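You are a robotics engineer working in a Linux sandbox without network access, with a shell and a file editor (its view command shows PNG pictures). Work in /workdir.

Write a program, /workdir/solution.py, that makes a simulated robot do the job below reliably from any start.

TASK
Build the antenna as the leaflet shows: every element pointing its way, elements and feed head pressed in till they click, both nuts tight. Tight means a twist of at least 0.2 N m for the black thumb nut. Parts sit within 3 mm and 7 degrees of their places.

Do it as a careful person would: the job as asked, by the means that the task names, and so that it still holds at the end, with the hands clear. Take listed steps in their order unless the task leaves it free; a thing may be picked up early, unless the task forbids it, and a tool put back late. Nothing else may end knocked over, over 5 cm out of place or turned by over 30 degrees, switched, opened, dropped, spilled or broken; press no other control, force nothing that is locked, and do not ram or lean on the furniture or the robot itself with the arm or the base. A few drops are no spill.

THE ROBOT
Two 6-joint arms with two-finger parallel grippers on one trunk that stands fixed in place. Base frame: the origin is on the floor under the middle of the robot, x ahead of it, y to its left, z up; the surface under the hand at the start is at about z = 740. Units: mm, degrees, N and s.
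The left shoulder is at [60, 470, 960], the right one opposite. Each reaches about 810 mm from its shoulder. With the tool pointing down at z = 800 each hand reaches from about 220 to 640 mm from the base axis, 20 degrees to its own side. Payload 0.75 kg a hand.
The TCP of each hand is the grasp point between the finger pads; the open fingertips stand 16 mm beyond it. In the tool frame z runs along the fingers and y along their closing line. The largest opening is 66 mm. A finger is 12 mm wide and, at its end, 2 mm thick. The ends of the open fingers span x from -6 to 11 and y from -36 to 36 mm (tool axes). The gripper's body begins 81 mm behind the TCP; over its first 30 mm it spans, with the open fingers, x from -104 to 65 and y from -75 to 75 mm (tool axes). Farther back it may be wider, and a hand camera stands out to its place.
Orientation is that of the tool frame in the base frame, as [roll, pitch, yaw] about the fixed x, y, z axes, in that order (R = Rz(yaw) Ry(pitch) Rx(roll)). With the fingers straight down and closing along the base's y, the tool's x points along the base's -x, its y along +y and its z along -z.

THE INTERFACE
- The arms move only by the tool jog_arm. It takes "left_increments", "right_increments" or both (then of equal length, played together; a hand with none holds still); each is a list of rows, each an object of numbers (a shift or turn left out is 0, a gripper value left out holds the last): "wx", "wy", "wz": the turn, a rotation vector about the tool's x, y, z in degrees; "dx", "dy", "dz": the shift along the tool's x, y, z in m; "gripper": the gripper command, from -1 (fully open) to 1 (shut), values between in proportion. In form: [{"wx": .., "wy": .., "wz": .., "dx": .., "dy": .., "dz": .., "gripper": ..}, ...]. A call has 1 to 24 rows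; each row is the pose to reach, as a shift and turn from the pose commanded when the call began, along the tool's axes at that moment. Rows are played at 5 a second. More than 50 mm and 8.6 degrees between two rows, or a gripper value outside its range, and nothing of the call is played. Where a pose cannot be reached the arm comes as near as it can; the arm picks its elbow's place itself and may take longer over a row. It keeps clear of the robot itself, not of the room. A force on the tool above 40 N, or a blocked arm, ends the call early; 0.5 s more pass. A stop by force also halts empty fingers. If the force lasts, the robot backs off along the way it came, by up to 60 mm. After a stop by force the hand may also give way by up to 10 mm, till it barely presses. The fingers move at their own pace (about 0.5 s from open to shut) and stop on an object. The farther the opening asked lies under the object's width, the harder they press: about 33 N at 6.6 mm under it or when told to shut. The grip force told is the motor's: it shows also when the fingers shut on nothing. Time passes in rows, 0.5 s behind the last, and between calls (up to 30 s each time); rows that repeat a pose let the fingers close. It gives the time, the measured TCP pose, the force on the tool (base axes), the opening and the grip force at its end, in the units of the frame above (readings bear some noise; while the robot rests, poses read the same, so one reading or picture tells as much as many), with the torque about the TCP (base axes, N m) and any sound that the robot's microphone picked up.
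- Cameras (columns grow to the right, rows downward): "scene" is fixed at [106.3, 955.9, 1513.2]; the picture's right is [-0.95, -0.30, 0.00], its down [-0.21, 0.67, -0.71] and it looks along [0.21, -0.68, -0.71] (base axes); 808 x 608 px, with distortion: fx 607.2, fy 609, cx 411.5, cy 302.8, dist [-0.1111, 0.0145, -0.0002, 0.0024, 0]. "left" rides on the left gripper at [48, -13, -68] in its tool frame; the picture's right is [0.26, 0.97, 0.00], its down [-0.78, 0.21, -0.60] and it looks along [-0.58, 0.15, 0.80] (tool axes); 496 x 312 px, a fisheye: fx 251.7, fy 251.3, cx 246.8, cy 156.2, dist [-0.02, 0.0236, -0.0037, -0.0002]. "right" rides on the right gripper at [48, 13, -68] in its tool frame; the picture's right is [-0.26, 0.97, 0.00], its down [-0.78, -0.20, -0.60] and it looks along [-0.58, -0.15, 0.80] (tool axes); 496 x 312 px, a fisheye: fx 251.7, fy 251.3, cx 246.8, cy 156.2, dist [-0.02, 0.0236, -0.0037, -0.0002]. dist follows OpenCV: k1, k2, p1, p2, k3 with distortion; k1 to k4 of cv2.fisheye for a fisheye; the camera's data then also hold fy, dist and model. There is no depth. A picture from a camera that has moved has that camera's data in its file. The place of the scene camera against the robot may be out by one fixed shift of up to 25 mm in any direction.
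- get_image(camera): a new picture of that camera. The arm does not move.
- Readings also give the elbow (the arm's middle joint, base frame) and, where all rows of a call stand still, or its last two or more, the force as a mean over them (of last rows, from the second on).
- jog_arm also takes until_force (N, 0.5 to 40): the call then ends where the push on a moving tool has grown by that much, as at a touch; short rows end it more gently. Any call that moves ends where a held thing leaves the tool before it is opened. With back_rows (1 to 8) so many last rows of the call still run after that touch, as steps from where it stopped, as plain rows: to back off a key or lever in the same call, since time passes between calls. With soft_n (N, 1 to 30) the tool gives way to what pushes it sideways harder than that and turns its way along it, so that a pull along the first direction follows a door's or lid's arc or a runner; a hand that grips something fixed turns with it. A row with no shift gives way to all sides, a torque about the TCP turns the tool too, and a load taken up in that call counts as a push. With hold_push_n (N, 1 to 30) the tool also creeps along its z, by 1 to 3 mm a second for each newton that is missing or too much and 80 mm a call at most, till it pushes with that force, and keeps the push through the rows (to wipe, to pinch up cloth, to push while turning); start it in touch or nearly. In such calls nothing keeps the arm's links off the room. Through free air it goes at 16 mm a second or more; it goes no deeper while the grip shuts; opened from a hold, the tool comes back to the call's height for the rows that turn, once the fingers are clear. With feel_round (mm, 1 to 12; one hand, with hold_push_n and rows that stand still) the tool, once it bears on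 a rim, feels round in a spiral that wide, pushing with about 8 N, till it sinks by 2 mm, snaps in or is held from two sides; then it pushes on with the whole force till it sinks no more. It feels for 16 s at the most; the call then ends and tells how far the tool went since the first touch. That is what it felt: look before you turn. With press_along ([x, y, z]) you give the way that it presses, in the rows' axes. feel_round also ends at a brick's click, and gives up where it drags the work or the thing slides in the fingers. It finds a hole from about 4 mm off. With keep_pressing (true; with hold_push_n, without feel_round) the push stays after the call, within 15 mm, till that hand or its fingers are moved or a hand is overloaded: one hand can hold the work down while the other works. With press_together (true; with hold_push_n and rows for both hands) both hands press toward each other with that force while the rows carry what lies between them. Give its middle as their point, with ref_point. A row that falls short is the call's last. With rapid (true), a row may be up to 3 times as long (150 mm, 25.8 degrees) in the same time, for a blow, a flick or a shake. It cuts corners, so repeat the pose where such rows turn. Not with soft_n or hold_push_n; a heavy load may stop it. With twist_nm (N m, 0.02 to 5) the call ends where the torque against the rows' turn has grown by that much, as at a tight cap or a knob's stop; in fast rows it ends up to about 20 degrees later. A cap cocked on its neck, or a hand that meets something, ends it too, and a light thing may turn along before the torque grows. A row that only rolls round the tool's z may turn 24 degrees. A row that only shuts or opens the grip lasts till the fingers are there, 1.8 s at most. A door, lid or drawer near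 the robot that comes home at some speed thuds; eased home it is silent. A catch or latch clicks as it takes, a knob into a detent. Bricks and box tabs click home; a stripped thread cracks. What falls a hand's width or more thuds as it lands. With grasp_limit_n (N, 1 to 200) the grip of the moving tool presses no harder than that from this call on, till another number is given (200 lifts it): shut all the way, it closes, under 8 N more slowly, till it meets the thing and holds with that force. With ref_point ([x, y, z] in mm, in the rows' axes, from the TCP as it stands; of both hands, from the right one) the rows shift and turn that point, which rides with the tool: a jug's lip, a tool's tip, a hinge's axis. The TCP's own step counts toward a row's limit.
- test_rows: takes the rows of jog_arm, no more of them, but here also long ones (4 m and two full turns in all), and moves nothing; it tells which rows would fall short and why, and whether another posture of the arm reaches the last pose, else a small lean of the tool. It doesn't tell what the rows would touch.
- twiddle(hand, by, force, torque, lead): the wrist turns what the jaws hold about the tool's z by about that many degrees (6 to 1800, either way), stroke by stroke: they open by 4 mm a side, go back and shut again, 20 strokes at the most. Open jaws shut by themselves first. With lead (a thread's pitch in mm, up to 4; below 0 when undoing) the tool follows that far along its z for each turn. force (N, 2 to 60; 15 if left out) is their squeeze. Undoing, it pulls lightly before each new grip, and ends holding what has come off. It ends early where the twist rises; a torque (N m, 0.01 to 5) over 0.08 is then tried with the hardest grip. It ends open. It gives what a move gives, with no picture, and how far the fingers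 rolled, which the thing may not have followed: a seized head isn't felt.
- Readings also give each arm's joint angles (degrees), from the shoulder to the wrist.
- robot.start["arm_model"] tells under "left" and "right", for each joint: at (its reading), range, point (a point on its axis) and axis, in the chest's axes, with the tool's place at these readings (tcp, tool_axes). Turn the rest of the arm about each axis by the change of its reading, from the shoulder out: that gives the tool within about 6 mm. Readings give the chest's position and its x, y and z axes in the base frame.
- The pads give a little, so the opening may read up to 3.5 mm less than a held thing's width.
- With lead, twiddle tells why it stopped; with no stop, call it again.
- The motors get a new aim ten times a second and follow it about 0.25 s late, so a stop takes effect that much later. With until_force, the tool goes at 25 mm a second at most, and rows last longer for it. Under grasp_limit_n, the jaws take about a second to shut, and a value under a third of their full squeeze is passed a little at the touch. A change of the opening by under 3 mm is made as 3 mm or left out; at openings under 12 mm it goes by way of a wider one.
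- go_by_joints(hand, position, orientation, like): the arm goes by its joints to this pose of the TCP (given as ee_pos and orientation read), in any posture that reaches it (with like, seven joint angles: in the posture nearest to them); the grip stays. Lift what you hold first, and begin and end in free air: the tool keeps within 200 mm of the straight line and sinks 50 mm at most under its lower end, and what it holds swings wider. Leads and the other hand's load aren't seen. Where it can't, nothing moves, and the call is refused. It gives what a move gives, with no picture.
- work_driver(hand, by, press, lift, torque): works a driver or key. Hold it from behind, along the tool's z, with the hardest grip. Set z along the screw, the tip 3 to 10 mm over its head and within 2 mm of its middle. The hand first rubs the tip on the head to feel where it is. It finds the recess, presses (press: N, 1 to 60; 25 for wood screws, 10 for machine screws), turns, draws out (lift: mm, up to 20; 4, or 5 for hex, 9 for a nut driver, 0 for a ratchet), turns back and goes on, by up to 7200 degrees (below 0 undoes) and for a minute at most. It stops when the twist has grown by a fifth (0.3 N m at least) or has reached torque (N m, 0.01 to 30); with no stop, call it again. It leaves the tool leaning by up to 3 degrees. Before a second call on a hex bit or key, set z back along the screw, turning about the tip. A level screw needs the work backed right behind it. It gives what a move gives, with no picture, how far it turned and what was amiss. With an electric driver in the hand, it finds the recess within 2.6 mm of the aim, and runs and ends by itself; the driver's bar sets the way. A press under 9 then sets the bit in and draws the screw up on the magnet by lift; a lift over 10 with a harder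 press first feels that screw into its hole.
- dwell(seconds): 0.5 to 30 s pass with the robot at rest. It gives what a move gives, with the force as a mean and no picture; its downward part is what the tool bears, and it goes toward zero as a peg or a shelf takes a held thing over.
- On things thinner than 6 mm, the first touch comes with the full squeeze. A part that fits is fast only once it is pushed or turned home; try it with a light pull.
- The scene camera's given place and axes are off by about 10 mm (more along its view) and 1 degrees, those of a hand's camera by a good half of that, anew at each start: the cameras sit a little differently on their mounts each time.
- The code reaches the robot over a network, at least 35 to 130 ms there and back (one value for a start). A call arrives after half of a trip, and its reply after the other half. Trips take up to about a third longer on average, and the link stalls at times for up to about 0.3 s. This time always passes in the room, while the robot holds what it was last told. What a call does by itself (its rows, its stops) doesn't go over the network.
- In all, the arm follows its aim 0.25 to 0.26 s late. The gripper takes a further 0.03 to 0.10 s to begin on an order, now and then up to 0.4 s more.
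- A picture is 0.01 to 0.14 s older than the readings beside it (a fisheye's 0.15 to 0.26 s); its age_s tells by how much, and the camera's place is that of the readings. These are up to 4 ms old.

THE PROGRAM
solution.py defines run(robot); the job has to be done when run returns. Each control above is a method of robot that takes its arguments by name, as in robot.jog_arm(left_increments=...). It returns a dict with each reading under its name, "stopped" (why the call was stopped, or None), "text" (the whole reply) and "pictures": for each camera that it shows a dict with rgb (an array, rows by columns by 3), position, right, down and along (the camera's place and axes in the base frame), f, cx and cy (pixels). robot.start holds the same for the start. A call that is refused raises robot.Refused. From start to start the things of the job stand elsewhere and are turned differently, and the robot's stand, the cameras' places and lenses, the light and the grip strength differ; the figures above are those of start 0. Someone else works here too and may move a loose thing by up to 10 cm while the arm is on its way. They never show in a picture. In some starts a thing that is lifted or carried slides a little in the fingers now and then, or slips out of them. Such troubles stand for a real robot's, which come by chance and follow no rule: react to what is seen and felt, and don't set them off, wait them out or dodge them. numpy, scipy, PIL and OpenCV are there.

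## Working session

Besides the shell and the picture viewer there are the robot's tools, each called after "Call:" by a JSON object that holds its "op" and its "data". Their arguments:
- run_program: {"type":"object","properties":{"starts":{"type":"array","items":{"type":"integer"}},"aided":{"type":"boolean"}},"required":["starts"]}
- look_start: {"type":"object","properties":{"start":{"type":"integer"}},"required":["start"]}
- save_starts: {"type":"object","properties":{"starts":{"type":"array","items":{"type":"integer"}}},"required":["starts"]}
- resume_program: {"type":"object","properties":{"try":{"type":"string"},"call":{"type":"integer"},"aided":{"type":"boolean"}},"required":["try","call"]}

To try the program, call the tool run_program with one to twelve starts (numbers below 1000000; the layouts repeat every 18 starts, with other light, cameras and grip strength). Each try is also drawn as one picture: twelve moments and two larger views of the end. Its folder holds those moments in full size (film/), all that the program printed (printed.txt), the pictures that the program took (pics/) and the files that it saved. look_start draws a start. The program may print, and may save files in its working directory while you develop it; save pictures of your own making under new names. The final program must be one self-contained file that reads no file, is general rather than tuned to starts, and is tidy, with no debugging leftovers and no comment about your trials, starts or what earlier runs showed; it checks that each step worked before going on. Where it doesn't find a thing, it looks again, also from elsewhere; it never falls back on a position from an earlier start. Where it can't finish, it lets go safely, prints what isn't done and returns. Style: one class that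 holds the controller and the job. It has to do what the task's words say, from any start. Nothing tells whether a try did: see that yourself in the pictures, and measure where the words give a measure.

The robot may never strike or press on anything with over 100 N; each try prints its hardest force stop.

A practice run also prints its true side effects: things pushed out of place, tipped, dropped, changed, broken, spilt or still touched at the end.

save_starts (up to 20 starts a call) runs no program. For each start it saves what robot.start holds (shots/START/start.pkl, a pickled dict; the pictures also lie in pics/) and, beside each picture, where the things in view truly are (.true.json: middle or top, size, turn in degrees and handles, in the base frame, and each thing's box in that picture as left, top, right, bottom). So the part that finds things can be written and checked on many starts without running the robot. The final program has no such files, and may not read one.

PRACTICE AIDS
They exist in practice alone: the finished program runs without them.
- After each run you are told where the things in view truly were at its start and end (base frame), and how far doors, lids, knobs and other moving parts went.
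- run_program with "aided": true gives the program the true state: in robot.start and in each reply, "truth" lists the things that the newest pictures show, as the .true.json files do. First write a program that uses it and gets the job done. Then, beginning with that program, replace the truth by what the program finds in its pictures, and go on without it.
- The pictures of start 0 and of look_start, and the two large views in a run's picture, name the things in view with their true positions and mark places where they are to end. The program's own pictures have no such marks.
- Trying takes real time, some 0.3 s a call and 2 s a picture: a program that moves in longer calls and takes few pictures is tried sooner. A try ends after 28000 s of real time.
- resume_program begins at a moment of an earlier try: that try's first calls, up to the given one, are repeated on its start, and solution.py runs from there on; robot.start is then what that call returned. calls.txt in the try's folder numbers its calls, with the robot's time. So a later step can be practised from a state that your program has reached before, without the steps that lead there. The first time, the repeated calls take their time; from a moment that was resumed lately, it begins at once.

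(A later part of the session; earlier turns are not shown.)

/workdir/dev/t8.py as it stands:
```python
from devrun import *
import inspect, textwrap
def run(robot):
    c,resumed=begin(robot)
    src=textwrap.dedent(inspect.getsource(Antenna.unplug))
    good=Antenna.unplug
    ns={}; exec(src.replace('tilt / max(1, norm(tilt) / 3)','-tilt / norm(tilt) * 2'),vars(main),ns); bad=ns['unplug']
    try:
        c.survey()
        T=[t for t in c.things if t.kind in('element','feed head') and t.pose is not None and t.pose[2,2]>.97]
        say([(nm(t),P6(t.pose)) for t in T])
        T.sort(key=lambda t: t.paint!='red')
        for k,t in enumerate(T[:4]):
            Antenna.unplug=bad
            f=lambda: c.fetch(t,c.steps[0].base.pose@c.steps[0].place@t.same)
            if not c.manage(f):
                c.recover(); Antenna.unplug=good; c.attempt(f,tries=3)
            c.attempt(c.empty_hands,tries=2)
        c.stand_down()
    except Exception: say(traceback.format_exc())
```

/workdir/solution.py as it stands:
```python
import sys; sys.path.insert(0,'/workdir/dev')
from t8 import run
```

Call:
{"op": "run_program", "data": {"starts": [78,6,108,103]}}

```text
start 78: the program ran to its end; ended at 337 s after 160 calls; force stops 0; side effects: none; picture: runs/042_start78/film.png
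truly, at the start (base frame, mm): upper boom middle [239.0, 223.0, 758.0], turned -86.0 degrees; red antenna element middle [363.0, 594.0, 747.0], turned 86.0 degrees; red antenna element middle [622.0, -69.0, 760.0], turned -90.0 degrees; orange antenna element middle [397.0, 205.0, 747.0], turned 92.0 degrees; orange antenna element middle [581.0, 185.0, 747.0], turned -59.0 degrees; yellow antenna element middle [562.0, 372.0, 747.0], turned 40.0 degrees; yellow antenna element middle [341.0, -144.0, 751.0], turned -78.0 degrees; green antenna element middle [335.0, 233.0, 747.0], turned -111.0 degrees; green antenna element middle [407.0, 81.0, 752.0], turned 133.0 degrees; blue antenna element middle [593.0, 492.0, 747.0], turned -95.0 degrees; blue antenna element middle [482.0, 101.0, 752.0], turned 0.0 degrees; purple antenna element middle [276.0, 620.0, 748.0], turned 97.0 degrees; purple antenna element middle [590.0, 30.0, 748.0], turned -113.0 degrees; brass spacer middle [324.0, 381.0, 750.0], turned 89.0 degrees; white spacer middle [306.0, 446.0, 750.0], turned 37.0 degrees; black thumb nut middle [423.0, -97.0, 748.0], turned -23.0 degrees
truly, at the end (base frame, mm): upper boom middle [239.0, 223.0, 758.0], turned -86.0 degrees; red antenna element middle [363.0, 594.0, 747.0], turned 86.0 degrees; red antenna element middle [368.0, 361.0, 747.0], turned 135.0 degrees; orange antenna element middle [397.0, 205.0, 747.0], turned 92.0 degrees; orange antenna element middle [581.0, 185.0, 747.0], turned -59.0 degrees; yellow antenna element middle [562.0, 372.0, 747.0], turned 40.0 degrees; yellow antenna element middle [341.0, -144.0, 751.0], turned -78.0 degrees; green antenna element middle [335.0, 233.0, 747.0], turned -111.0 degrees; green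 antenna element middle [407.0, 81.0, 752.0], turned 133.0 degrees; blue antenna element middle [593.0, 492.0, 747.0], turned -95.0 degrees; blue antenna element middle [482.0, 101.0, 752.0], turned 0.0 degrees; purple antenna element middle [276.0, 620.0, 748.0], turned 97.0 degrees; purple antenna element middle [590.0, 30.0, 748.0], turned -113.0 degrees; brass spacer middle [324.0, 381.0, 750.0], turned 89.0 degrees; white spacer middle [306.0, 446.0, 750.0], turned 37.0 degrees; black thumb nut middle [423.0, -97.0, 748.0], turned -23.0 degrees

start 6: the program ran to its end; ended at 329 s after 162 calls; force stops 0; side effects: none; picture: runs/042_start6/film.png
truly, at the start (base frame, mm): upper boom middle [239.0, 223.0, 758.0], turned -86.0 degrees; red antenna element middle [363.0, 594.0, 747.0], turned 86.0 degrees; red antenna element middle [622.0, -69.0, 760.0], turned -90.0 degrees; orange antenna element middle [397.0, 205.0, 747.0], turned 92.0 degrees; orange antenna element middle [581.0, 185.0, 747.0], turned -59.0 degrees; yellow antenna element middle [562.0, 372.0, 747.0], turned 40.0 degrees; yellow antenna element middle [341.0, -144.0, 751.0], turned -78.0 degrees; green antenna element middle [335.0, 233.0, 747.0], turned -111.0 degrees; green antenna element middle [407.0, 81.0, 752.0], turned 133.0 degrees; blue antenna element middle [593.0, 492.0, 747.0], turned -95.0 degrees; blue antenna element middle [482.0, 101.0, 752.0], turned 0.0 degrees; purple antenna element middle [276.0, 620.0, 748.0], turned 97.0 degrees; purple antenna element middle [590.0, 30.0, 748.0], turned -113.0 degrees; brass spacer middle [324.0, 381.0, 750.0], turned 89.0 degrees; white spacer middle [306.0, 446.0, 750.0], turned 37.0 degrees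; black thumb nut middle [423.0, -97.0, 748.0], turned -23.0 degrees
truly, at the end (base frame, mm): upper boom middle [239.0, 223.0, 758.0], turned -86.0 degrees; red antenna element middle [363.0, 594.0, 747.0], turned 86.0 degrees; red antenna element middle [368.0, 362.0, 747.0], turned 136.0 degrees; orange antenna element middle [397.0, 205.0, 747.0], turned 92.0 degrees; orange antenna element middle [581.0, 185.0, 747.0], turned -59.0 degrees; yellow antenna element middle [562.0, 372.0, 747.0], turned 40.0 degrees; yellow antenna element middle [341.0, -144.0, 751.0], turned -78.0 degrees; green antenna element middle [335.0, 233.0, 747.0], turned -111.0 degrees; green antenna element middle [407.0, 81.0, 752.0], turned 133.0 degrees; blue antenna element middle [593.0, 492.0, 747.0], turned -95.0 degrees; blue antenna element middle [482.0, 101.0, 752.0], turned 0.0 degrees; purple antenna element middle [276.0, 620.0, 748.0], turned 97.0 degrees; purple antenna element middle [590.0, 30.0, 748.0], turned -113.0 degrees; brass spacer middle [324.0, 381.0, 750.0], turned 89.0 degrees; white spacer middle [306.0, 446.0, 750.0], turned 37.0 degrees; black thumb nut middle [423.0, -97.0, 748.0], turned -23.0 degrees

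start 108: the program ran to its end; ended at 288 s after 148 calls; force stops 0; side effects: none; picture: runs/042_start108/film.png
truly, at the start (base frame, mm): upper boom middle [268.0, 174.0, 758.0], turned -90.0 degrees; red antenna element middle [568.0, 428.0, 747.0], turned 74.0 degrees; red antenna element middle [595.0, -278.0, 747.0], turned -4.0 degrees; orange antenna element middle [579.0, 236.0, 747.0], turned 180.0 degrees; orange antenna element middle [404.0, -77.0, 761.0], turned 89.0 degrees; yellow antenna element middle [206.0, 367.0, 747.0], turned -98.0 degrees; yellow antenna element middle [494.0, 118.0, 752.0], turned -75.0 degrees; green antenna element middle [369.0, 593.0, 747.0], turned -87.0 degrees; green antenna element middle [431.0, -7.0, 747.0], turned -158.0 degrees; blue antenna element middle [543.0, 315.0, 747.0], turned 141.0 degrees; blue antenna element middle [315.0, -173.0, 747.0], turned -91.0 degrees; purple antenna element middle [248.0, 598.0, 748.0], turned -170.0 degrees; purple antenna element middle [589.0, 21.0, 748.0], turned -87.0 degrees; brass spacer middle [258.0, 646.0, 750.0], turned -179.0 degrees; white spacer middle [352.0, 327.0, 750.0], turned 5.0 degrees; black thumb nut middle [260.0, -161.0, 756.0], turned 130.0 degrees
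truly, at the end (base frame, mm): upper boom middle [268.0, 174.0, 758.0], turned -90.0 degrees; red antenna element middle [568.0, 428.0, 747.0], turned 74.0 degrees; red antenna element middle [595.0, -278.0, 747.0], turned -4.0 degrees; orange antenna element middle [579.0, 236.0, 747.0], turned 180.0 degrees; orange antenna element middle [364.0, -88.0, 747.0], turned -67.0 degrees; yellow antenna element middle [206.0, 367.0, 747.0], turned -98.0 degrees; yellow antenna element middle [494.0, 118.0, 752.0], turned -75.0 degrees; green antenna element middle [369.0, 593.0, 747.0], turned -87.0 degrees; green antenna element middle [431.0, -7.0, 747.0], turned -158.0 degrees; blue antenna element middle [543.0, 315.0, 747.0], turned 141.0 degrees; blue antenna element middle [315.0, -173.0, 747.0], turned -91.0 degrees; purple antenna element middle [248.0, 598.0, 748.0], turned -170.0 degrees; purple antenna element middle [589.0, 21.0, 748.0], turned -87.0 degrees; brass spacer middle [258.0, 646.0, 750.0], turned -179.0 degrees; white spacer middle [352.0, 327.0, 750.0], turned 5.0 degrees; black thumb nut middle [260.0, -161.0, 756.0], turned 130.0 degrees

start 103: the program ran to its end; ended at 545 s after 250 calls; force stops 0; side effects: none; picture: runs/042_start103/film.png
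truly, at the start (base frame, mm): upper boom middle [319.0, 347.0, 758.0], turned -91.0 degrees; red antenna element middle [544.0, 471.0, 747.0], turned -68.0 degrees; red antenna element middle [623.0, 73.0, 760.0], turned -102.0 degrees; orange antenna element middle [596.0, 644.0, 747.0], turned 82.0 degrees; orange antenna element middle [624.0, -89.0, 747.0], turned 175.0 degrees; yellow antenna element middle [414.0, 420.0, 747.0], turned -109.0 degrees; yellow antenna element middle [579.0, -20.0, 761.0], turned -102.0 degrees; green antenna element middle [283.0, 778.0, 747.0], turned 105.0 degrees; green antenna element middle [600.0, 211.0, 747.0], turned 160.0 degrees; blue antenna element middle [402.0, 543.0, 747.0], turned 33.0 degrees; blue antenna element middle [575.0, 319.0, 747.0], turned 86.0 degrees; purple antenna element middle [378.0, 776.0, 748.0], turned -37.0 degrees; purple antenna element middle [567.0, 157.0, 748.0], turned 178.0 degrees; brass spacer middle [400.0, 630.0, 750.0], turned 104.0 degrees; white spacer middle [244.0, 356.0, 750.0], turned -178.0 degrees; black thumb nut middle [339.0, 96.0, 749.0], turned -150.0 degrees
truly, at the end (base frame, mm): upper boom middle [319.0, 347.0, 758.0], turned -91.0 degrees; red antenna element middle [544.0, 471.0, 747.0], turned -68.0 degrees; red antenna element middle [408.0, 14.0, 747.0], turned 83.0 degrees; orange antenna element middle [596.0, 644.0, 747.0], turned 82.0 degrees; orange antenna element middle [624.0, -89.0, 747.0], turned 175.0 degrees; yellow antenna element middle [414.0, 420.0, 747.0], turned -109.0 degrees; yellow antenna element middle [374.0, 319.0, 747.0], turned 0.0 degrees; green antenna element middle [283.0, 778.0, 747.0], turned 105.0 degrees; green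 antenna element middle [600.0, 211.0, 747.0], turned 160.0 degrees; blue antenna element middle [402.0, 543.0, 747.0], turned 33.0 degrees; blue antenna element middle [575.0, 319.0, 747.0], turned 86.0 degrees; purple antenna element middle [378.0, 776.0, 748.0], turned -37.0 degrees; purple antenna element middle [567.0, 157.0, 748.0], turned 178.0 degrees; brass spacer middle [400.0, 630.0, 750.0], turned 104.0 degrees; white spacer middle [244.0, 356.0, 750.0], turned -178.0 degrees; black thumb nut middle [339.0, 96.0, 749.0], turned -150.0 degrees
```

```bash
cd /workdir/runs; for k in 78 6 108 103; do echo "--- $k"; grep "unplug\|^!!\|Trace\|Error" 042_start$k/notes.txt | cut -c1-200; done
```

```text
--- 78
  v34 unplug tilt [ 0.  -4.2] 0.73/86 0.82/74
--- 6
  v34 unplug tilt [ 0.  -3.5] 0.65/107 0.67/92
--- 108
  v34 unplug tilt [0.  2.2] 0.30/132 0.67/143
--- 103
  v34 unplug tilt [-0.7 -3.3] 0.92/154 0.94/58
  v42 unplug tilt [-0.8 -4.3] 0.81/171 0.91/84
```

```bash
cd /workdir/dev; sed -i "s|norm(tilt) \* 2|norm(tilt) * 4|; s|f=lambda: c.fetch(t,c.steps\[0\].base.pose@c.steps\[0\].place@t.same)|f=lambda: c.relocate(t)|" t8.py; grep -n "lambda" t8.py
```

```text
12:        T.sort(key=lambda t: t.paint!='red')
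15:            f=lambda: c.relocate(t)
```

Call:
{"op": "run_program", "data": {"starts": [78,6]}}

```text
start 78: the program ran to its end; ended at 293 s after 146 calls; force stops 0; side effects: none; picture: runs/043_start78/film.png
truly, at the start (base frame, mm): upper boom middle [239.0, 223.0, 758.0], turned -86.0 degrees; red antenna element middle [363.0, 594.0, 747.0], turned 86.0 degrees; red antenna element middle [622.0, -69.0, 760.0], turned -90.0 degrees; orange antenna element middle [397.0, 205.0, 747.0], turned 92.0 degrees; orange antenna element middle [581.0, 185.0, 747.0], turned -59.0 degrees; yellow antenna element middle [562.0, 372.0, 747.0], turned 40.0 degrees; yellow antenna element middle [341.0, -144.0, 751.0], turned -78.0 degrees; green antenna element middle [335.0, 233.0, 747.0], turned -111.0 degrees; green antenna element middle [407.0, 81.0, 752.0], turned 133.0 degrees; blue antenna element middle [593.0, 492.0, 747.0], turned -95.0 degrees; blue antenna element middle [482.0, 101.0, 752.0], turned 0.0 degrees; purple antenna element middle [276.0, 620.0, 748.0], turned 97.0 degrees; purple antenna element middle [590.0, 30.0, 748.0], turned -113.0 degrees; brass spacer middle [324.0, 381.0, 750.0], turned 89.0 degrees; white spacer middle [306.0, 446.0, 750.0], turned 37.0 degrees; black thumb nut middle [423.0, -97.0, 748.0], turned -23.0 degrees
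truly, at the end (base frame, mm): upper boom middle [239.0, 223.0, 758.0], turned -86.0 degrees; red antenna element middle [363.0, 594.0, 747.0], turned 86.0 degrees; red antenna element middle [227.0, -240.0, 746.0], turned -45.0 degrees; orange antenna element middle [397.0, 205.0, 747.0], turned 92.0 degrees; orange antenna element middle [581.0, 185.0, 747.0], turned -59.0 degrees; yellow antenna element middle [562.0, 372.0, 747.0], turned 40.0 degrees; yellow antenna element middle [341.0, -144.0, 751.0], turned -78.0 degrees; green antenna element middle [335.0, 233.0, 747.0], turned -111.0 degrees; green antenna element middle [407.0, 81.0, 752.0], turned 133.0 degrees; blue antenna element middle [593.0, 492.0, 747.0], turned -95.0 degrees; blue antenna element middle [482.0, 101.0, 752.0], turned 0.0 degrees; purple antenna element middle [276.0, 620.0, 748.0], turned 97.0 degrees; purple antenna element middle [590.0, 30.0, 748.0], turned -113.0 degrees; brass spacer middle [324.0, 381.0, 750.0], turned 89.0 degrees; white spacer middle [306.0, 446.0, 750.0], turned 37.0 degrees; black thumb nut middle [423.0, -97.0, 748.0], turned -23.0 degrees

start 6: the program ran to its end; ended at 251 s after 126 calls; force stops 0; side effects: none; picture: runs/043_start6/film.png
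truly, at the start (base frame, mm): upper boom middle [239.0, 223.0, 758.0], turned -86.0 degrees; red antenna element middle [363.0, 594.0, 747.0], turned 86.0 degrees; red antenna element middle [622.0, -69.0, 760.0], turned -90.0 degrees; orange antenna element middle [397.0, 205.0, 747.0], turned 92.0 degrees; orange antenna element middle [581.0, 185.0, 747.0], turned -59.0 degrees; yellow antenna element middle [562.0, 372.0, 747.0], turned 40.0 degrees; yellow antenna element middle [341.0, -144.0, 751.0], turned -78.0 degrees; green antenna element middle [335.0, 233.0, 747.0], turned -111.0 degrees; green antenna element middle [407.0, 81.0, 752.0], turned 133.0 degrees; blue antenna element middle [593.0, 492.0, 747.0], turned -95.0 degrees; blue antenna element middle [482.0, 101.0, 752.0], turned 0.0 degrees; purple antenna element middle [276.0, 620.0, 748.0], turned 97.0 degrees; purple antenna element middle [590.0, 30.0, 748.0], turned -113.0 degrees; brass spacer middle [324.0, 381.0, 750.0], turned 89.0 degrees; white spacer middle [306.0, 446.0, 750.0], turned 37.0 degrees; black thumb nut middle [423.0, -97.0, 748.0], turned -23.0 degrees
truly, at the end (base frame, mm): upper boom middle [239.0, 223.0, 758.0], turned -86.0 degrees; red antenna element middle [363.0, 594.0, 747.0], turned 86.0 degrees; red antenna element middle [465.0, -232.0, 747.0], turned 136.0 degrees; orange antenna element middle [397.0, 205.0, 747.0], turned 92.0 degrees; orange antenna element middle [581.0, 185.0, 747.0], turned -59.0 degrees; yellow antenna element middle [562.0, 372.0, 747.0], turned 40.0 degrees; yellow antenna element middle [341.0, -144.0, 751.0], turned -78.0 degrees; green antenna element middle [335.0, 233.0, 747.0], turned -111.0 degrees; green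 antenna element middle [407.0, 81.0, 752.0], turned 133.0 degrees; blue antenna element middle [593.0, 492.0, 747.0], turned -95.0 degrees; blue antenna element middle [482.0, 101.0, 752.0], turned 0.0 degrees; purple antenna element middle [276.0, 620.0, 748.0], turned 97.0 degrees; purple antenna element middle [590.0, 30.0, 748.0], turned -113.0 degrees; brass spacer middle [324.0, 381.0, 750.0], turned 89.0 degrees; white spacer middle [306.0, 446.0, 750.0], turned 37.0 degrees; black thumb nut middle [423.0, -97.0, 748.0], turned -23.0 degrees
```

```bash
cd /workdir/runs; for k in 78 6; do echo "--- $k"; cat 043_start$k/notes.txt | cut -c1-160; done
```

```text
--- 78
[448.4, 365.6, 810.0, 0.0, 0.0, 0.1] [16, 8] ['rack', 'rack', 'holder', 'tray', 'tray', 'rest'] missing []
== ck 104 survey t=207 real=173 cpu=40 view=31
[('red element3', [550.7, -67.1, 771.3, 0.0, 3.9, -0.3])]
  relocate red element3 [550.7, -67.1, 771.3, 0.0, 3.9, -0.3]
  v32 confirm True [-0.2, 0.4, 0.9, -0.0, 0.4, 0.6] head 12.0 flat 0.70/120 free 0.71 last 0.70/120
  v33 confirm True [0.2, 0.1, -0.0, 0.0, -0.1, -0.2] head 12.0 flat 0.72/254 free 0.72 last 0.75/134
  #113 grip right 6.5 moved [-0.2, -0.1, 0.6, 0.0, -0.1, 0.1]
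  v34 unplug tilt [ 0.  -4.1] 0.70/89 0.24/69
!! the red element has jammed in its rack
  relocate red element3 [554.9, -60.0, 789.8, 0.9, 3.3, -0.5]
  search red element3 ...
  search red element3 [557.4, -80.4, 774.5, 90.0, 11.3, 1.8]
  v36 confirm False [3.5, -20.7, -14.8, 88.7, 8.0, -4.6] head 0.7 flat 0.75/214 free 0.75 last 0.75/214
!! the red element cannot be brought to its place
  relocate red element3 [557.4, -80.4, 774.5, 90.0, 11.3, 1.8]
  v37 confirm True [0.3, -0.7, -0.2, -0.0, 0.2, -0.0] head -0.1 flat 0.74/117 free 0.74 last 0.74/117
  v38 confirm True [0.7, 0.3, -0.2, 0.1, -0.4, -0.1] head -0.1 flat 0.73/264 free 0.74 last 0.89/148
  #135 grip right 6.5 moved [-0.2, 0.4, 0.1, -0.0, 0.1, 0.1]
   settle False 3 [-1.6  0.3  2.1] [0.5, 0.5, -0.3]
     trace [  23.   35.  119.   40.   64. -136.] [-1.9, 0.0, 2.2] [-1.7, 0.1, 2.1] [-1.6, 0.2, 2.1] [-1.6, 0.3, 2.1]
     tracej [0.23, -0.26, 0.11, -0.36, -0.26, 0.11] [0.21, -0.24, 0.1, -0.3, -0.29, 0.13] [0.02, -0.05, 0.03, -0.06, -0.06, 0.09] [0.0, 0.0, 0.0, 0.0, 0.0, 0.0]
  relocated True [284.2, -284.4, 749.2, 90.0, 1.6, 135.1]
--- 6
[448.7, 366.8, 810.0, 0.0, 0.0, 0.2] [16, 8] ['rack', 'rack', 'holder', 'tray', 'tray', 'rest'] missing []
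== ck 104 survey t=200 real=169 cpu=40 view=31
[('red element2', [552.3, -66.0, 771.1, 0.0, 3.7, 0.0])]
  relocate red element2 [552.3, -66.0, 771.1, 0.0, 3.7, 0.0]
  v32 confirm True [-0.0, -1.1, 0.6, -0.0, 0.3, 0.3] head 11.4 flat 0.74/120 free 0.73 last 0.77/120
  v33 confirm True [0.7, 1.5, -0.8, 0.0, -0.4, -0.2] head 10.6 flat 0.77/261 free 0.77 last 0.80/141
  #113 grip right 6.6 moved [-0.2, 0.1, 0.2, -0.0, -0.0, -0.1]
  v34 unplug tilt [ 0.  -3.6] 0.67/109 0.70/106
  relocated True [511.2, -282.8, 749.2, -90.0, 1.6, 135.2]
```

```bash
cd /workdir; printf "import sys; sys.path.insert(0,'/workdir/dev')\nfrom t4 import run\n" > solution.py; cat dev/stop.txt; df -h /workdir | tail -1
```

```text
18
/dev/vda        252G   11G   71G  13% /
```

Call:
{"op": "run_program", "data": {"starts": [126,109,110,111,112,113,114,117,118,119,120,121]}}

```text
start 126: the program ran to its end; ended at 2725 s after 1370 calls; force stops 0; side effects: none; picture: runs/044_start126/film.png
truly, at the start (base frame, mm): upper boom middle [268.0, 174.0, 758.0], turned -90.0 degrees; red antenna element middle [568.0, 428.0, 747.0], turned 74.0 degrees; red antenna element middle [595.0, -278.0, 747.0], turned -4.0 degrees; orange antenna element middle [579.0, 236.0, 747.0], turned 180.0 degrees; orange antenna element middle [404.0, -77.0, 761.0], turned 89.0 degrees; yellow antenna element middle [206.0, 367.0, 747.0], turned -98.0 degrees; yellow antenna element middle [494.0, 118.0, 752.0], turned -75.0 degrees; green antenna element middle [369.0, 593.0, 747.0], turned -87.0 degrees; green antenna element middle [431.0, -7.0, 747.0], turned -158.0 degrees; blue antenna element middle [543.0, 315.0, 747.0], turned 141.0 degrees; blue antenna element middle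 [315.0, -173.0, 747.0], turned -91.0 degrees; purple antenna element middle [248.0, 598.0, 748.0], turned -170.0 degrees; purple antenna element middle [589.0, 21.0, 748.0], turned -87.0 degrees; brass spacer middle [258.0, 646.0, 750.0], turned -179.0 degrees; white spacer middle [352.0, 327.0, 750.0], turned 5.0 degrees; black thumb nut middle [260.0, -161.0, 756.0], turned 130.0 degrees
truly, at the end (base frame, mm): upper boom middle [450.0, 190.0, 840.0], turned -90.0 degrees; red antenna element middle [521.0, 325.0, 811.0], turned -90.0 degrees; red antenna element middle [379.0, 325.0, 852.0], turned 90.0 degrees; orange antenna element middle [392.0, 268.0, 812.0], turned 90.0 degrees; orange antenna element middle [508.0, 268.0, 852.0], turned -90.0 degrees; yellow antenna element middle [402.0, 217.0, 852.0], turned 90.0 degrees; yellow antenna element middle [497.0, 217.0, 812.0], turned -90.0 degrees; green antenna element middle [489.0, 172.0, 852.0], turned -90.0 degrees; green antenna element middle [411.0, 171.0, 812.0], turned 90.0 degrees; blue antenna element middle [482.0, 129.0, 812.0], turned -90.0 degrees; blue antenna element middle [418.0, 129.0, 852.0], turned 90.0 degrees; purple antenna element middle [424.0, 89.0, 812.0], turned 90.0 degrees; purple antenna element middle [475.0, 90.0, 852.0], turned -90.0 degrees; white spacer middle [450.0, 52.0, 820.0], turned 175.0 degrees; black thumb nut middle [450.0, 364.0, 858.0], turned 90.0 degrees; black thumb nut middle [450.0, 52.0, 858.0], turned 73.0 degrees

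start 109: the program ran to its end; ended at 2519 s after 1281 calls; force stops 0; side effects: none; picture: runs/044_start109/film.png
truly, at the start (base frame, mm): upper boom middle [253.0, 264.0, 758.0], turned -94.0 degrees; red antenna element middle [391.0, 365.0, 747.0], turned 81.0 degrees; red antenna element middle [580.0, 53.0, 747.0], turned 6.0 degrees; orange antenna element middle [545.0, 524.0, 747.0], turned 91.0 degrees; orange antenna element middle [514.0, 143.0, 747.0], turned 86.0 degrees; yellow antenna element middle [410.0, 787.0, 747.0], turned 161.0 degrees; yellow antenna element middle [611.0, -137.0, 747.0], turned -28.0 degrees; green antenna element middle [353.0, 501.0, 747.0], turned 13.0 degrees; green antenna element middle [343.0, 64.0, 747.0], turned 154.0 degrees; blue antenna element middle [705.0, 652.0, 747.0], turned 109.0 degrees; blue antenna element middle [275.0, -145.0, 747.0], turned -9.0 degrees; purple antenna element middle [604.0, 679.0, 748.0], turned -140.0 degrees; purple antenna element middle [587.0, 163.0, 748.0], turned -160.0 degrees; brass spacer middle [590.0, 421.0, 750.0], turned -57.0 degrees; white spacer middle [570.0, 342.0, 750.0], turned 159.0 degrees; black thumb nut middle [440.0, 87.0, 748.0], turned -77.0 degrees
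truly, at the end (base frame, mm): upper boom middle [450.0, 290.0, 840.0], turned -90.0 degrees; red antenna element middle [521.0, 425.0, 811.0], turned -90.0 degrees; red antenna element middle [379.0, 425.0, 852.0], turned 90.0 degrees; orange antenna element middle [508.0, 368.0, 852.0], turned -90.0 degrees; orange antenna element middle [392.0, 367.0, 812.0], turned 91.0 degrees; yellow antenna element middle [498.0, 317.0, 812.0], turned -90.0 degrees; yellow antenna element middle [402.0, 317.0, 852.0], turned 90.0 degrees; green antenna element middle [489.0, 271.0, 852.0], turned -90.0 degrees; blue antenna element middle [418.0, 229.0, 852.0], turned 90.0 degrees; blue antenna element middle [481.0, 229.0, 812.0], turned -89.0 degrees; purple antenna element middle [425.0, 189.0, 812.0], turned 90.0 degrees; purple antenna element middle [475.0, 189.0, 852.0], turned -90.0 degrees; brass spacer middle [450.0, 464.0, 820.0], turned -23.0 degrees; black thumb nut middle [450.0, 464.0, 858.0], turned -9.0 degrees; black thumb nut middle [450.0, 152.0, 858.0], turned -118.0 degrees; feed head middle [450.0, 113.0, 856.0], turned -180.0 degrees

start 110: the program ran to its end; ended at 2510 s after 1252 calls; force stops 0; side effects: none; picture: runs/044_start110/film.png
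truly, at the start (base frame, mm): upper boom middle [426.0, 198.0, 758.0], turned 177.0 degrees; red antenna element middle [668.0, 585.0, 747.0], turned 72.0 degrees; red antenna element middle [311.0, -206.0, 747.0], turned -179.0 degrees; orange antenna element middle [397.0, 458.0, 761.0], turned 90.0 degrees; orange antenna element middle [331.0, -19.0, 761.0], turned 83.0 degrees; yellow antenna element middle [472.0, 348.0, 752.0], turned 86.0 degrees; yellow antenna element middle [569.0, 76.0, 747.0], turned -155.0 degrees; green antenna element middle [389.0, 684.0, 747.0], turned 67.0 degrees; green antenna element middle [328.0, -303.0, 747.0], turned -12.0 degrees; blue antenna element middle [594.0, 281.0, 747.0], turned -99.0 degrees; blue antenna element middle [580.0, -35.0, 747.0], turned -128.0 degrees; purple antenna element middle [602.0, 408.0, 748.0], turned -56.0 degrees; purple antenna element middle [648.0, -148.0, 748.0], turned -24.0 degrees; brass spacer middle [384.0, 513.0, 750.0], turned 78.0 degrees; white spacer middle [283.0, 338.0, 750.0], turned -104.0 degrees; black thumb nut middle [576.0, -236.0, 748.0], turned 167.0 degrees
truly, at the end (base frame, mm): upper boom middle [450.0, 190.0, 840.0], turned -90.0 degrees; red antenna element middle [520.0, 323.0, 812.0], turned -92.0 degrees; red antenna element middle [379.0, 325.0, 851.0], turned 90.0 degrees; orange antenna element middle [392.0, 267.0, 812.0], turned 91.0 degrees; orange antenna element middle [508.0, 268.0, 852.0], turned -90.0 degrees; yellow antenna element middle [402.0, 217.0, 852.0], turned 90.0 degrees; yellow antenna element middle [498.0, 217.0, 812.0], turned -90.0 degrees; green antenna element middle [411.0, 171.0, 812.0], turned 91.0 degrees; green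 antenna element middle [489.0, 171.0, 852.0], turned -90.0 degrees; blue antenna element middle [482.0, 129.0, 812.0], turned -90.0 degrees; blue antenna element middle [418.0, 129.0, 852.0], turned 90.0 degrees; purple antenna element middle [424.0, 89.0, 812.0], turned 90.0 degrees; purple antenna element middle [475.0, 89.0, 852.0], turned -90.0 degrees; white spacer middle [450.0, 52.0, 820.0], turned 91.0 degrees; black thumb nut middle [450.0, 52.0, 858.0], turned -178.0 degrees; feed head middle [450.0, 14.0, 856.0], turned 179.0 degrees

start 111: the program ran to its end; ended at 2700 s after 1371 calls; force stops 0; side effects: none; picture: runs/044_start111/film.png
truly, at the start (base frame, mm): upper boom middle [296.0, 211.0, 750.0], turned 90.0 degrees; red antenna element middle [511.0, 422.0, 747.0], turned -18.0 degrees; red antenna element middle [585.0, -113.0, 747.0], turned -13.0 degrees; orange antenna element middle [388.0, 221.0, 751.0], turned 108.0 degrees; orange antenna element middle [318.0, -284.0, 747.0], turned -78.0 degrees; yellow antenna element middle [575.0, 238.0, 747.0], turned -55.0 degrees; yellow antenna element middle [547.0, 29.0, 747.0], turned 156.0 degrees; green antenna element middle [282.0, 645.0, 747.0], turned 171.0 degrees; green antenna element middle [637.0, -243.0, 747.0], turned 168.0 degrees; blue antenna element middle [567.0, 576.0, 747.0], turned -100.0 degrees; blue antenna element middle [269.0, -24.0, 753.0], turned 103.0 degrees; purple antenna element middle [333.0, 468.0, 761.0], turned -119.0 degrees; purple antenna element middle [336.0, -151.0, 748.0], turned -163.0 degrees; brass spacer middle [327.0, 229.0, 750.0], turned -158.0 degrees; white spacer middle [643.0, 504.0, 750.0], turned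 16.0 degrees; black thumb nut middle [227.0, 32.0, 748.0], turned -136.0 degrees
truly, at the end (base frame, mm): upper boom middle [450.0, 190.0, 840.0], turned -90.0 degrees; red antenna element middle [521.0, 325.0, 812.0], turned -90.0 degrees; red antenna element middle [380.0, 326.0, 852.0], turned 90.0 degrees; orange antenna element middle [392.0, 268.0, 812.0], turned 90.0 degrees; orange antenna element middle [508.0, 268.0, 852.0], turned -90.0 degrees; yellow antenna element middle [498.0, 217.0, 812.0], turned -90.0 degrees; yellow antenna element middle [403.0, 217.0, 852.0], turned 90.0 degrees; green antenna element middle [411.0, 171.0, 812.0], turned 90.0 degrees; green antenna element middle [489.0, 172.0, 852.0], turned -89.0 degrees; blue antenna element middle [419.0, 129.0, 852.0], turned 90.0 degrees; blue antenna element middle [482.0, 129.0, 812.0], turned -90.0 degrees; purple antenna element middle [475.0, 89.0, 852.0], turned -90.0 degrees; purple antenna element middle [425.0, 89.0, 812.0], turned 90.0 degrees; brass spacer middle [450.0, 364.0, 820.0], turned -147.0 degrees; white spacer middle [450.0, 52.0, 820.0], turned -76.0 degrees; black thumb nut middle [450.0, 364.0, 858.0], turned 101.0 degrees
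/workdir/dev/main.py:2194: UserWarning: Gimbal lock detected. Setting third angle to zero since it is not possible to uniquely determine all angles.
  self.relocate(thing, lambda: self.foresee(step), HOPELESS if self.holder(thing) else self.foresee(step) - 2)

start 112: the program ran to its end; ended at 2571 s after 1268 calls; force stops 0; side effects: none; picture: runs/044_start112/film.png
truly, at the start (base frame, mm): upper boom middle [249.0, 164.0, 758.0], turned -88.0 degrees; red antenna element middle [432.0, 412.0, 747.0], turned -177.0 degrees; red antenna element middle [468.0, -253.0, 747.0], turned 164.0 degrees; orange antenna element middle [653.0, 560.0, 747.0], turned -106.0 degrees; orange antenna element middle [569.0, -106.0, 747.0], turned -24.0 degrees; yellow antenna element middle [589.0, 279.0, 747.0], turned 49.0 degrees; yellow antenna element middle [513.0, -175.0, 761.0], turned -90.0 degrees; green antenna element middle [551.0, 510.0, 747.0], turned -70.0 degrees; green antenna element middle [577.0, 80.0, 747.0], turned 50.0 degrees; blue antenna element middle [334.0, 548.0, 747.0], turned -67.0 degrees; blue antenna element middle [393.0, -5.0, 747.0], turned 72.0 degrees; purple antenna element middle [413.0, 659.0, 748.0], turned -153.0 degrees; purple antenna element middle [327.0, -178.0, 748.0], turned 76.0 degrees; brass spacer middle [200.0, 458.0, 750.0], turned -90.0 degrees; white spacer middle [351.0, 219.0, 750.0], turned 168.0 degrees; black thumb nut middle [296.0, -23.0, 748.0], turned -79.0 degrees
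truly, at the end (base frame, mm): upper boom middle [450.0, 190.0, 840.0], turned -90.0 degrees; red antenna element middle [520.0, 325.0, 812.0], turned -90.0 degrees; red antenna element middle [380.0, 326.0, 852.0], turned 90.0 degrees; orange antenna element middle [392.0, 269.0, 812.0], turned 89.0 degrees; orange antenna element middle [508.0, 268.0, 852.0], turned -90.0 degrees; yellow antenna element middle [498.0, 217.0, 812.0], turned -90.0 degrees; yellow antenna element middle [403.0, 218.0, 852.0], turned 90.0 degrees; green antenna element middle [489.0, 172.0, 852.0], turned -90.0 degrees; green antenna element middle [411.0, 171.0, 812.0], turned 90.0 degrees; blue antenna element middle [419.0, 129.0, 852.0], turned 90.0 degrees; blue antenna element middle [482.0, 129.0, 812.0], turned -90.0 degrees; purple antenna element middle [424.0, 89.0, 812.0], turned 90.0 degrees; purple antenna element middle [475.0, 89.0, 852.0], turned -90.0 degrees; brass spacer middle [450.0, 364.0, 820.0], turned 0.0 degrees; white spacer middle [450.0, 52.0, 820.0], turned -163.0 degrees; black thumb nut middle [450.0, 364.0, 858.0], turned -39.0 degrees

start 113: the program ran to its end; ended at 3169 s after 1600 calls; force stops 1, the hardest at 46 N; side effects: none; picture: runs/044_start113/film.png
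truly, at the start (base frame, mm): upper boom middle [230.0, 169.0, 758.0], turned -84.0 degrees; red antenna element middle [601.0, 573.0, 747.0], turned 120.0 degrees; red antenna element middle [570.0, -71.0, 747.0], turned 21.0 degrees; orange antenna element middle [570.0, 448.0, 747.0], turned -4.0 degrees; orange antenna element middle [367.0, -75.0, 761.0], turned 90.0 degrees; yellow antenna element middle [559.0, 366.0, 747.0], turned -160.0 degrees; yellow antenna element middle [452.0, -1.0, 747.0], turned 160.0 degrees; green antenna element middle [325.0, 499.0, 747.0], turned -84.0 degrees; green antenna element middle [497.0, -275.0, 747.0], turned -71.0 degrees; blue antenna element middle [366.0, 184.0, 747.0], turned 17.0 degrees; blue antenna element middle [393.0, -296.0, 747.0], turned -122.0 degrees; purple antenna element middle [320.0, 373.0, 748.0], turned -4.0 degrees; purple antenna element middle [644.0, -202.0, 748.0], turned -13.0 degrees; brass spacer middle [377.0, 536.0, 750.0], turned 89.0 degrees; white spacer middle [291.0, 247.0, 750.0], turned -79.0 degrees; black thumb nut middle [202.0, -134.0, 748.0], turned -94.0 degrees
truly, at the end (base frame, mm): upper boom middle [450.0, 190.0, 840.0], turned -90.0 degrees; red antenna element middle [520.0, 325.0, 812.0], turned -90.0 degrees; red antenna element middle [380.0, 325.0, 852.0], turned 90.0 degrees; orange antenna element middle [508.0, 268.0, 852.0], turned -90.0 degrees; orange antenna element middle [392.0, 268.0, 812.0], turned 90.0 degrees; yellow antenna element middle [498.0, 217.0, 812.0], turned -90.0 degrees; yellow antenna element middle [403.0, 217.0, 852.0], turned 90.0 degrees; green antenna element middle [411.0, 171.0, 812.0], turned 90.0 degrees; green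 antenna element middle [489.0, 172.0, 852.0], turned -90.0 degrees; blue antenna element middle [481.0, 129.0, 812.0], turned -90.0 degrees; blue antenna element middle [419.0, 129.0, 852.0], turned 90.0 degrees; purple antenna element middle [424.0, 89.0, 812.0], turned 90.0 degrees; purple antenna element middle [476.0, 89.0, 852.0], turned -90.0 degrees; brass spacer middle [450.0, 364.0, 820.0], turned 88.0 degrees; white spacer middle [449.0, 52.0, 820.0], turned 10.0 degrees; black thumb nut middle [450.0, 364.0, 858.0], turned -52.0 degrees

start 114: the program ran to its end; ended at 3036 s after 1510 calls; force stops 0; side effects: none; picture: runs/044_start114/film.png
truly, at the start (base frame, mm): upper boom middle [239.0, 223.0, 758.0], turned -86.0 degrees; red antenna element middle [363.0, 594.0, 747.0], turned 86.0 degrees; red antenna element middle [622.0, -69.0, 760.0], turned -90.0 degrees; orange antenna element middle [397.0, 205.0, 747.0], turned 92.0 degrees; orange antenna element middle [581.0, 185.0, 747.0], turned -59.0 degrees; yellow antenna element middle [562.0, 372.0, 747.0], turned 40.0 degrees; yellow antenna element middle [341.0, -144.0, 751.0], turned -78.0 degrees; green antenna element middle [335.0, 233.0, 747.0], turned -111.0 degrees; green antenna element middle [407.0, 81.0, 752.0], turned 133.0 degrees; blue antenna element middle [593.0, 492.0, 747.0], turned -95.0 degrees; blue antenna element middle [482.0, 101.0, 752.0], turned 0.0 degrees; purple antenna element middle [276.0, 620.0, 748.0], turned 97.0 degrees; purple antenna element middle [590.0, 30.0, 748.0], turned -113.0 degrees; brass spacer middle [324.0, 381.0, 750.0], turned 89.0 degrees; white spacer middle [306.0, 446.0, 750.0], turned 37.0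 degrees; black thumb nut middle [423.0, -97.0, 748.0], turned -23.0 degrees
truly, at the end (base frame, mm): upper boom middle [450.0, 190.0, 840.0], turned -90.0 degrees; red antenna element middle [521.0, 325.0, 812.0], turned -90.0 degrees; red antenna element middle [380.0, 325.0, 852.0], turned 90.0 degrees; orange antenna element middle [392.0, 268.0, 812.0], turned 90.0 degrees; orange antenna element middle [508.0, 268.0, 851.0], turned -90.0 degrees; yellow antenna element middle [498.0, 217.0, 812.0], turned -90.0 degrees; yellow antenna element middle [402.0, 217.0, 852.0], turned 90.0 degrees; green antenna element middle [489.0, 171.0, 852.0], turned -90.0 degrees; green antenna element middle [411.0, 171.0, 812.0], turned 90.0 degrees; blue antenna element middle [418.0, 129.0, 852.0], turned 90.0 degrees; blue antenna element middle [482.0, 129.0, 812.0], turned -90.0 degrees; purple antenna element middle [475.0, 89.0, 852.0], turned -90.0 degrees; purple antenna element middle [424.0, 89.0, 812.0], turned 90.0 degrees; brass spacer middle [450.0, 364.0, 820.0], turned -148.0 degrees; black thumb nut middle [450.0, 364.0, 858.0], turned -74.0 degrees; black thumb nut middle [450.0, 52.0, 858.0], turned -71.0 degrees

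start 117: the program ran to its end; ended at 2567 s after 1335 calls; force stops 0; side effects: none; picture: runs/044_start117/film.png
truly, at the start (base frame, mm): upper boom middle [264.0, 294.0, 758.0], turned -92.0 degrees; red antenna element middle [586.0, 722.0, 747.0], turned 48.0 degrees; red antenna element middle [559.0, 15.0, 760.0], turned -91.0 degrees; orange antenna element middle [421.0, 796.0, 747.0], turned -166.0 degrees; orange antenna element middle [390.0, 18.0, 761.0], turned 89.0 degrees; yellow antenna element middle [364.0, 474.0, 747.0], turned -153.0 degrees; yellow antenna element middle [565.0, -103.0, 747.0], turned 86.0 degrees; green antenna element middle [541.0, 478.0, 747.0], turned 141.0 degrees; green antenna element middle [542.0, 103.0, 747.0], turned 141.0 degrees; blue antenna element middle [559.0, 269.0, 747.0], turned -154.0 degrees; blue antenna element middle [401.0, 258.0, 751.0], turned -142.0 degrees; purple antenna element middle [324.0, 718.0, 748.0], turned 96.0 degrees; purple antenna element middle [384.0, -118.0, 748.0], turned -78.0 degrees; brass spacer middle [314.0, 572.0, 750.0], turned 146.0 degrees; white spacer middle [361.0, 332.0, 750.0], turned 177.0 degrees; black thumb nut middle [258.0, -48.0, 756.0], turned -177.0 degrees
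truly, at the end (base frame, mm): upper boom middle [450.0, 290.0, 840.0], turned -90.0 degrees; red antenna element middle [521.0, 425.0, 812.0], turned -90.0 degrees; red antenna element middle [380.0, 425.0, 852.0], turned 90.0 degrees; orange antenna element middle [392.0, 368.0, 812.0], turned 90.0 degrees; orange antenna element middle [508.0, 368.0, 852.0], turned -90.0 degrees; yellow antenna element middle [498.0, 317.0, 812.0], turned -90.0 degrees; yellow antenna element middle [403.0, 317.0, 852.0], turned 90.0 degrees; green antenna element middle [489.0, 272.0, 852.0], turned -89.0 degrees; green antenna element middle [411.0, 271.0, 812.0], turned 90.0 degrees; blue antenna element middle [482.0, 229.0, 812.0], turned -90.0 degrees; blue antenna element middle [419.0, 229.0, 852.0], turned 90.0 degrees; purple antenna element middle [424.0, 189.0, 812.0], turned 90.0 degrees; purple antenna element middle [476.0, 189.0, 852.0], turned -91.0 degrees; brass spacer middle [450.0, 464.0, 820.0], turned 146.0 degrees; black thumb nut middle [450.0, 152.0, 858.0], turned 78.0 degrees; black thumb nut middle [450.0, 464.0, 858.0], turned 33.0 degrees

start 118: the program ran to its end; ended at 219 s after 120 calls; force stops 0; side effects: none; picture: runs/044_start118/film.png
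truly, at the start (base frame, mm): upper boom middle [271.0, 294.0, 756.0], turned 99.0 degrees; red antenna element middle [475.0, 816.0, 747.0], turned -171.0 degrees; red antenna element middle [570.0, 157.0, 747.0], turned 90.0 degrees; orange antenna element middle [695.0, 755.0, 747.0], turned 79.0 degrees; orange antenna element middle [613.0, 322.0, 747.0], turned 173.0 degrees; yellow antenna element middle [488.0, 559.0, 747.0], turned 7.0 degrees; yellow antenna element middle [610.0, 4.0, 747.0], turned 4.0 degrees; green antenna element middle [408.0, 432.0, 747.0], turned -54.0 degrees; green antenna element middle [402.0, -124.0, 747.0], turned -142.0 degrees; blue antenna element middle [610.0, 587.0, 747.0], turned -157.0 degrees; blue antenna element middle [291.0, -98.0, 747.0], turned -169.0 degrees; purple antenna element middle [617.0, 464.0, 748.0], turned -36.0 degrees; purple antenna element middle [406.0, 118.0, 748.0], turned 4.0 degrees; brass spacer middle [375.0, 693.0, 750.0], turned -179.0 degrees; white spacer middle [344.0, 332.0, 750.0], turned 74.0 degrees; black thumb nut middle [446.0, 317.0, 748.0], turned 15.0 degrees
truly, at the end (base frame, mm): upper boom middle [271.0, 294.0, 756.0], turned 99.0 degrees; red antenna element middle [475.0, 816.0, 747.0], turned -171.0 degrees; red antenna element middle [570.0, 157.0, 747.0], turned 90.0 degrees; orange antenna element middle [695.0, 755.0, 747.0], turned 79.0 degrees; orange antenna element middle [613.0, 322.0, 747.0], turned 173.0 degrees; yellow antenna element middle [488.0, 559.0, 747.0], turned 7.0 degrees; yellow antenna element middle [610.0, 4.0, 747.0], turned 4.0 degrees; green antenna element middle [408.0, 432.0, 747.0], turned -54.0 degrees; green antenna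 element middle [402.0, -124.0, 747.0], turned -142.0 degrees; blue antenna element middle [610.0, 587.0, 747.0], turned -157.0 degrees; blue antenna element middle [291.0, -98.0, 747.0], turned -169.0 degrees; purple antenna element middle [617.0, 464.0, 748.0], turned -36.0 degrees; purple antenna element middle [406.0, 118.0, 748.0], turned 4.0 degrees; brass spacer middle [375.0, 693.0, 750.0], turned -179.0 degrees; white spacer middle [344.0, 332.0, 750.0], turned 74.0 degrees; black thumb nut middle [446.0, 317.0, 748.0], turned 15.0 degrees

start 119: the program ran to its end; ended at 2541 s after 1263 calls; force stops 0; side effects: none; picture: runs/044_start119/film.png
truly, at the start (base frame, mm): upper boom middle [244.0, 66.0, 758.0], turned -86.0 degrees; red antenna element middle [535.0, 490.0, 760.0], turned -92.0 degrees; red antenna element middle [390.0, 116.0, 747.0], turned 75.0 degrees; orange antenna element middle [571.0, 152.0, 747.0], turned -133.0 degrees; orange antenna element middle [354.0, -259.0, 747.0], turned -83.0 degrees; yellow antenna element middle [332.0, 203.0, 747.0], turned 52.0 degrees; yellow antenna element middle [516.0, -14.0, 751.0], turned -51.0 degrees; green antenna element middle [424.0, 590.0, 747.0], turned 9.0 degrees; green antenna element middle [645.0, -140.0, 747.0], turned 160.0 degrees; blue antenna element middle [579.0, 324.0, 747.0], turned 115.0 degrees; blue antenna element middle [230.0, -208.0, 752.0], turned 31.0 degrees; purple antenna element middle [482.0, 311.0, 748.0], turned 175.0 degrees; purple antenna element middle [547.0, -237.0, 748.0], turned -24.0 degrees; brass spacer middle [403.0, 295.0, 750.0], turned 31.0 degrees; white spacer middle [512.0, 583.0, 750.0], turned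 3.0 degrees; black thumb nut middle [551.0, -331.0, 748.0], turned 16.0 degrees
truly, at the end (base frame, mm): upper boom middle [450.0, 90.0, 840.0], turned -90.0 degrees; red antenna element middle [380.0, 226.0, 852.0], turned 90.0 degrees; red antenna element middle [520.0, 224.0, 812.0], turned -90.0 degrees; orange antenna element middle [392.0, 167.0, 812.0], turned 91.0 degrees; orange antenna element middle [508.0, 168.0, 852.0], turned -90.0 degrees; yellow antenna element middle [403.0, 118.0, 852.0], turned 90.0 degrees; yellow antenna element middle [497.0, 116.0, 812.0], turned -91.0 degrees; green antenna element middle [489.0, 72.0, 852.0], turned -90.0 degrees; green antenna element middle [411.0, 71.0, 812.0], turned 90.0 degrees; blue antenna element middle [418.0, 29.0, 852.0], turned 90.0 degrees; blue antenna element middle [481.0, 29.0, 812.0], turned -89.0 degrees; purple antenna element middle [425.0, -11.0, 812.0], turned 90.0 degrees; brass spacer middle [450.0, 264.0, 820.0], turned 27.0 degrees; white spacer middle [450.0, -48.0, 820.0], turned -13.0 degrees; black thumb nut middle [450.0, 264.0, 858.0], turned -129.0 degrees; feed head middle [450.0, -87.0, 857.0], turned 0.0 degrees

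start 120: the program ran to its end; ended at 2535 s after 1233 calls; force stops 0; side effects: none; picture: runs/044_start120/film.png
truly, at the start (base frame, mm): upper boom middle [252.0, 279.0, 758.0], turned -90.0 degrees; red antenna element middle [558.0, 624.0, 747.0], turned 41.0 degrees; red antenna element middle [427.0, 275.0, 750.0], turned -67.0 degrees; orange antenna element middle [455.0, 791.0, 747.0], turned 60.0 degrees; orange antenna element middle [490.0, 86.0, 761.0], turned 92.0 degrees; yellow antenna element middle [407.0, 521.0, 747.0], turned -178.0 degrees; yellow antenna element middle [407.0, 178.0, 752.0], turned 122.0 degrees; green antenna element middle [541.0, 366.0, 747.0], turned -12.0 degrees; green antenna element middle [289.0, -130.0, 747.0], turned 71.0 degrees; blue antenna element middle [546.0, 469.0, 747.0], turned -34.0 degrees; blue antenna element middle [577.0, 178.0, 747.0], turned -95.0 degrees; purple antenna element middle [334.0, 630.0, 748.0], turned -61.0 degrees; purple antenna element middle [330.0, 6.0, 748.0], turned 68.0 degrees; brass spacer middle [288.0, 713.0, 750.0], turned 58.0 degrees; white spacer middle [211.0, 415.0, 750.0], turned 100.0 degrees; black thumb nut middle [656.0, -87.0, 748.0], turned -142.0 degrees
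truly, at the end (base frame, mm): upper boom middle [450.0, 290.0, 840.0], turned -90.0 degrees; red antenna element middle [520.0, 425.0, 812.0], turned -90.0 degrees; red antenna element middle [380.0, 425.0, 852.0], turned 90.0 degrees; orange antenna element middle [508.0, 368.0, 852.0], turned -90.0 degrees; orange antenna element middle [392.0, 368.0, 812.0], turned 90.0 degrees; yellow antenna element middle [403.0, 317.0, 852.0], turned 90.0 degrees; yellow antenna element middle [498.0, 317.0, 812.0], turned -90.0 degrees; green antenna element middle [411.0, 271.0, 812.0], turned 90.0 degrees; green antenna element middle [489.0, 271.0, 852.0], turned -90.0 degrees; blue antenna element middle [419.0, 229.0, 852.0], turned 90.0 degrees; blue antenna element middle [482.0, 229.0, 812.0], turned -90.0 degrees; purple antenna element middle [425.0, 189.0, 812.0], turned 90.0 degrees; purple antenna element middle [476.0, 189.0, 852.0], turned -90.0 degrees; brass spacer middle [450.0, 464.0, 820.0], turned 66.0 degrees; white spacer middle [450.0, 152.0, 820.0], turned -4.0 degrees; black thumb nut middle [450.0, 464.0, 858.0], turned 50.0 degrees

start 121: the program ran to its end; ended at 2607 s after 1335 calls; force stops 1, the hardest at 42 N; side effects: none; picture: runs/044_start121/film.png
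truly, at the start (base frame, mm): upper boom middle [319.0, 347.0, 758.0], turned -91.0 degrees; red antenna element middle [544.0, 471.0, 747.0], turned -68.0 degrees; red antenna element middle [623.0, 73.0, 760.0], turned -102.0 degrees; orange antenna element middle [596.0, 644.0, 747.0], turned 82.0 degrees; orange antenna element middle [624.0, -89.0, 747.0], turned 175.0 degrees; yellow antenna element middle [414.0, 420.0, 747.0], turned -109.0 degrees; yellow antenna element middle [579.0, -20.0, 761.0], turned -102.0 degrees; green antenna element middle [283.0, 778.0, 747.0], turned 105.0 degrees; green antenna element middle [600.0, 211.0, 747.0], turned 160.0 degrees; blue antenna element middle [402.0, 543.0, 747.0], turned 33.0 degrees; blue antenna element middle [575.0, 319.0, 747.0], turned 86.0 degrees; purple antenna element middle [378.0, 776.0, 748.0], turned -37.0 degrees; purple antenna element middle [567.0, 157.0, 748.0], turned 178.0 degrees; brass spacer middle [400.0, 630.0, 750.0], turned 104.0 degrees; white spacer middle [244.0, 356.0, 750.0], turned -178.0 degrees; black thumb nut middle [339.0, 96.0, 749.0], turned -150.0 degrees
truly, at the end (base frame, mm): upper boom middle [500.0, 340.0, 840.0], turned -90.0 degrees; red antenna element middle [570.0, 476.0, 812.0], turned -89.0 degrees; red antenna element middle [429.0, 476.0, 852.0], turned 90.0 degrees; orange antenna element middle [442.0, 418.0, 812.0], turned 90.0 degrees; orange antenna element middle [558.0, 418.0, 852.0], turned -90.0 degrees; yellow antenna element middle [548.0, 367.0, 812.0], turned -90.0 degrees; yellow antenna element middle [452.0, 367.0, 852.0], turned 90.0 degrees; green antenna element middle [539.0, 321.0, 852.0], turned -90.0 degrees; green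 antenna element middle [461.0, 321.0, 812.0], turned 90.0 degrees; blue antenna element middle [468.0, 279.0, 852.0], turned 90.0 degrees; blue antenna element middle [531.0, 279.0, 812.0], turned -90.0 degrees; purple antenna element middle [525.0, 239.0, 852.0], turned -90.0 degrees; purple antenna element middle [474.0, 239.0, 812.0], turned 90.0 degrees; brass spacer middle [500.0, 514.0, 820.0], turned 106.0 degrees; white spacer middle [500.0, 202.0, 820.0], turned -120.0 degrees; black thumb nut middle [500.0, 202.0, 858.0], turned -178.0 degrees
```

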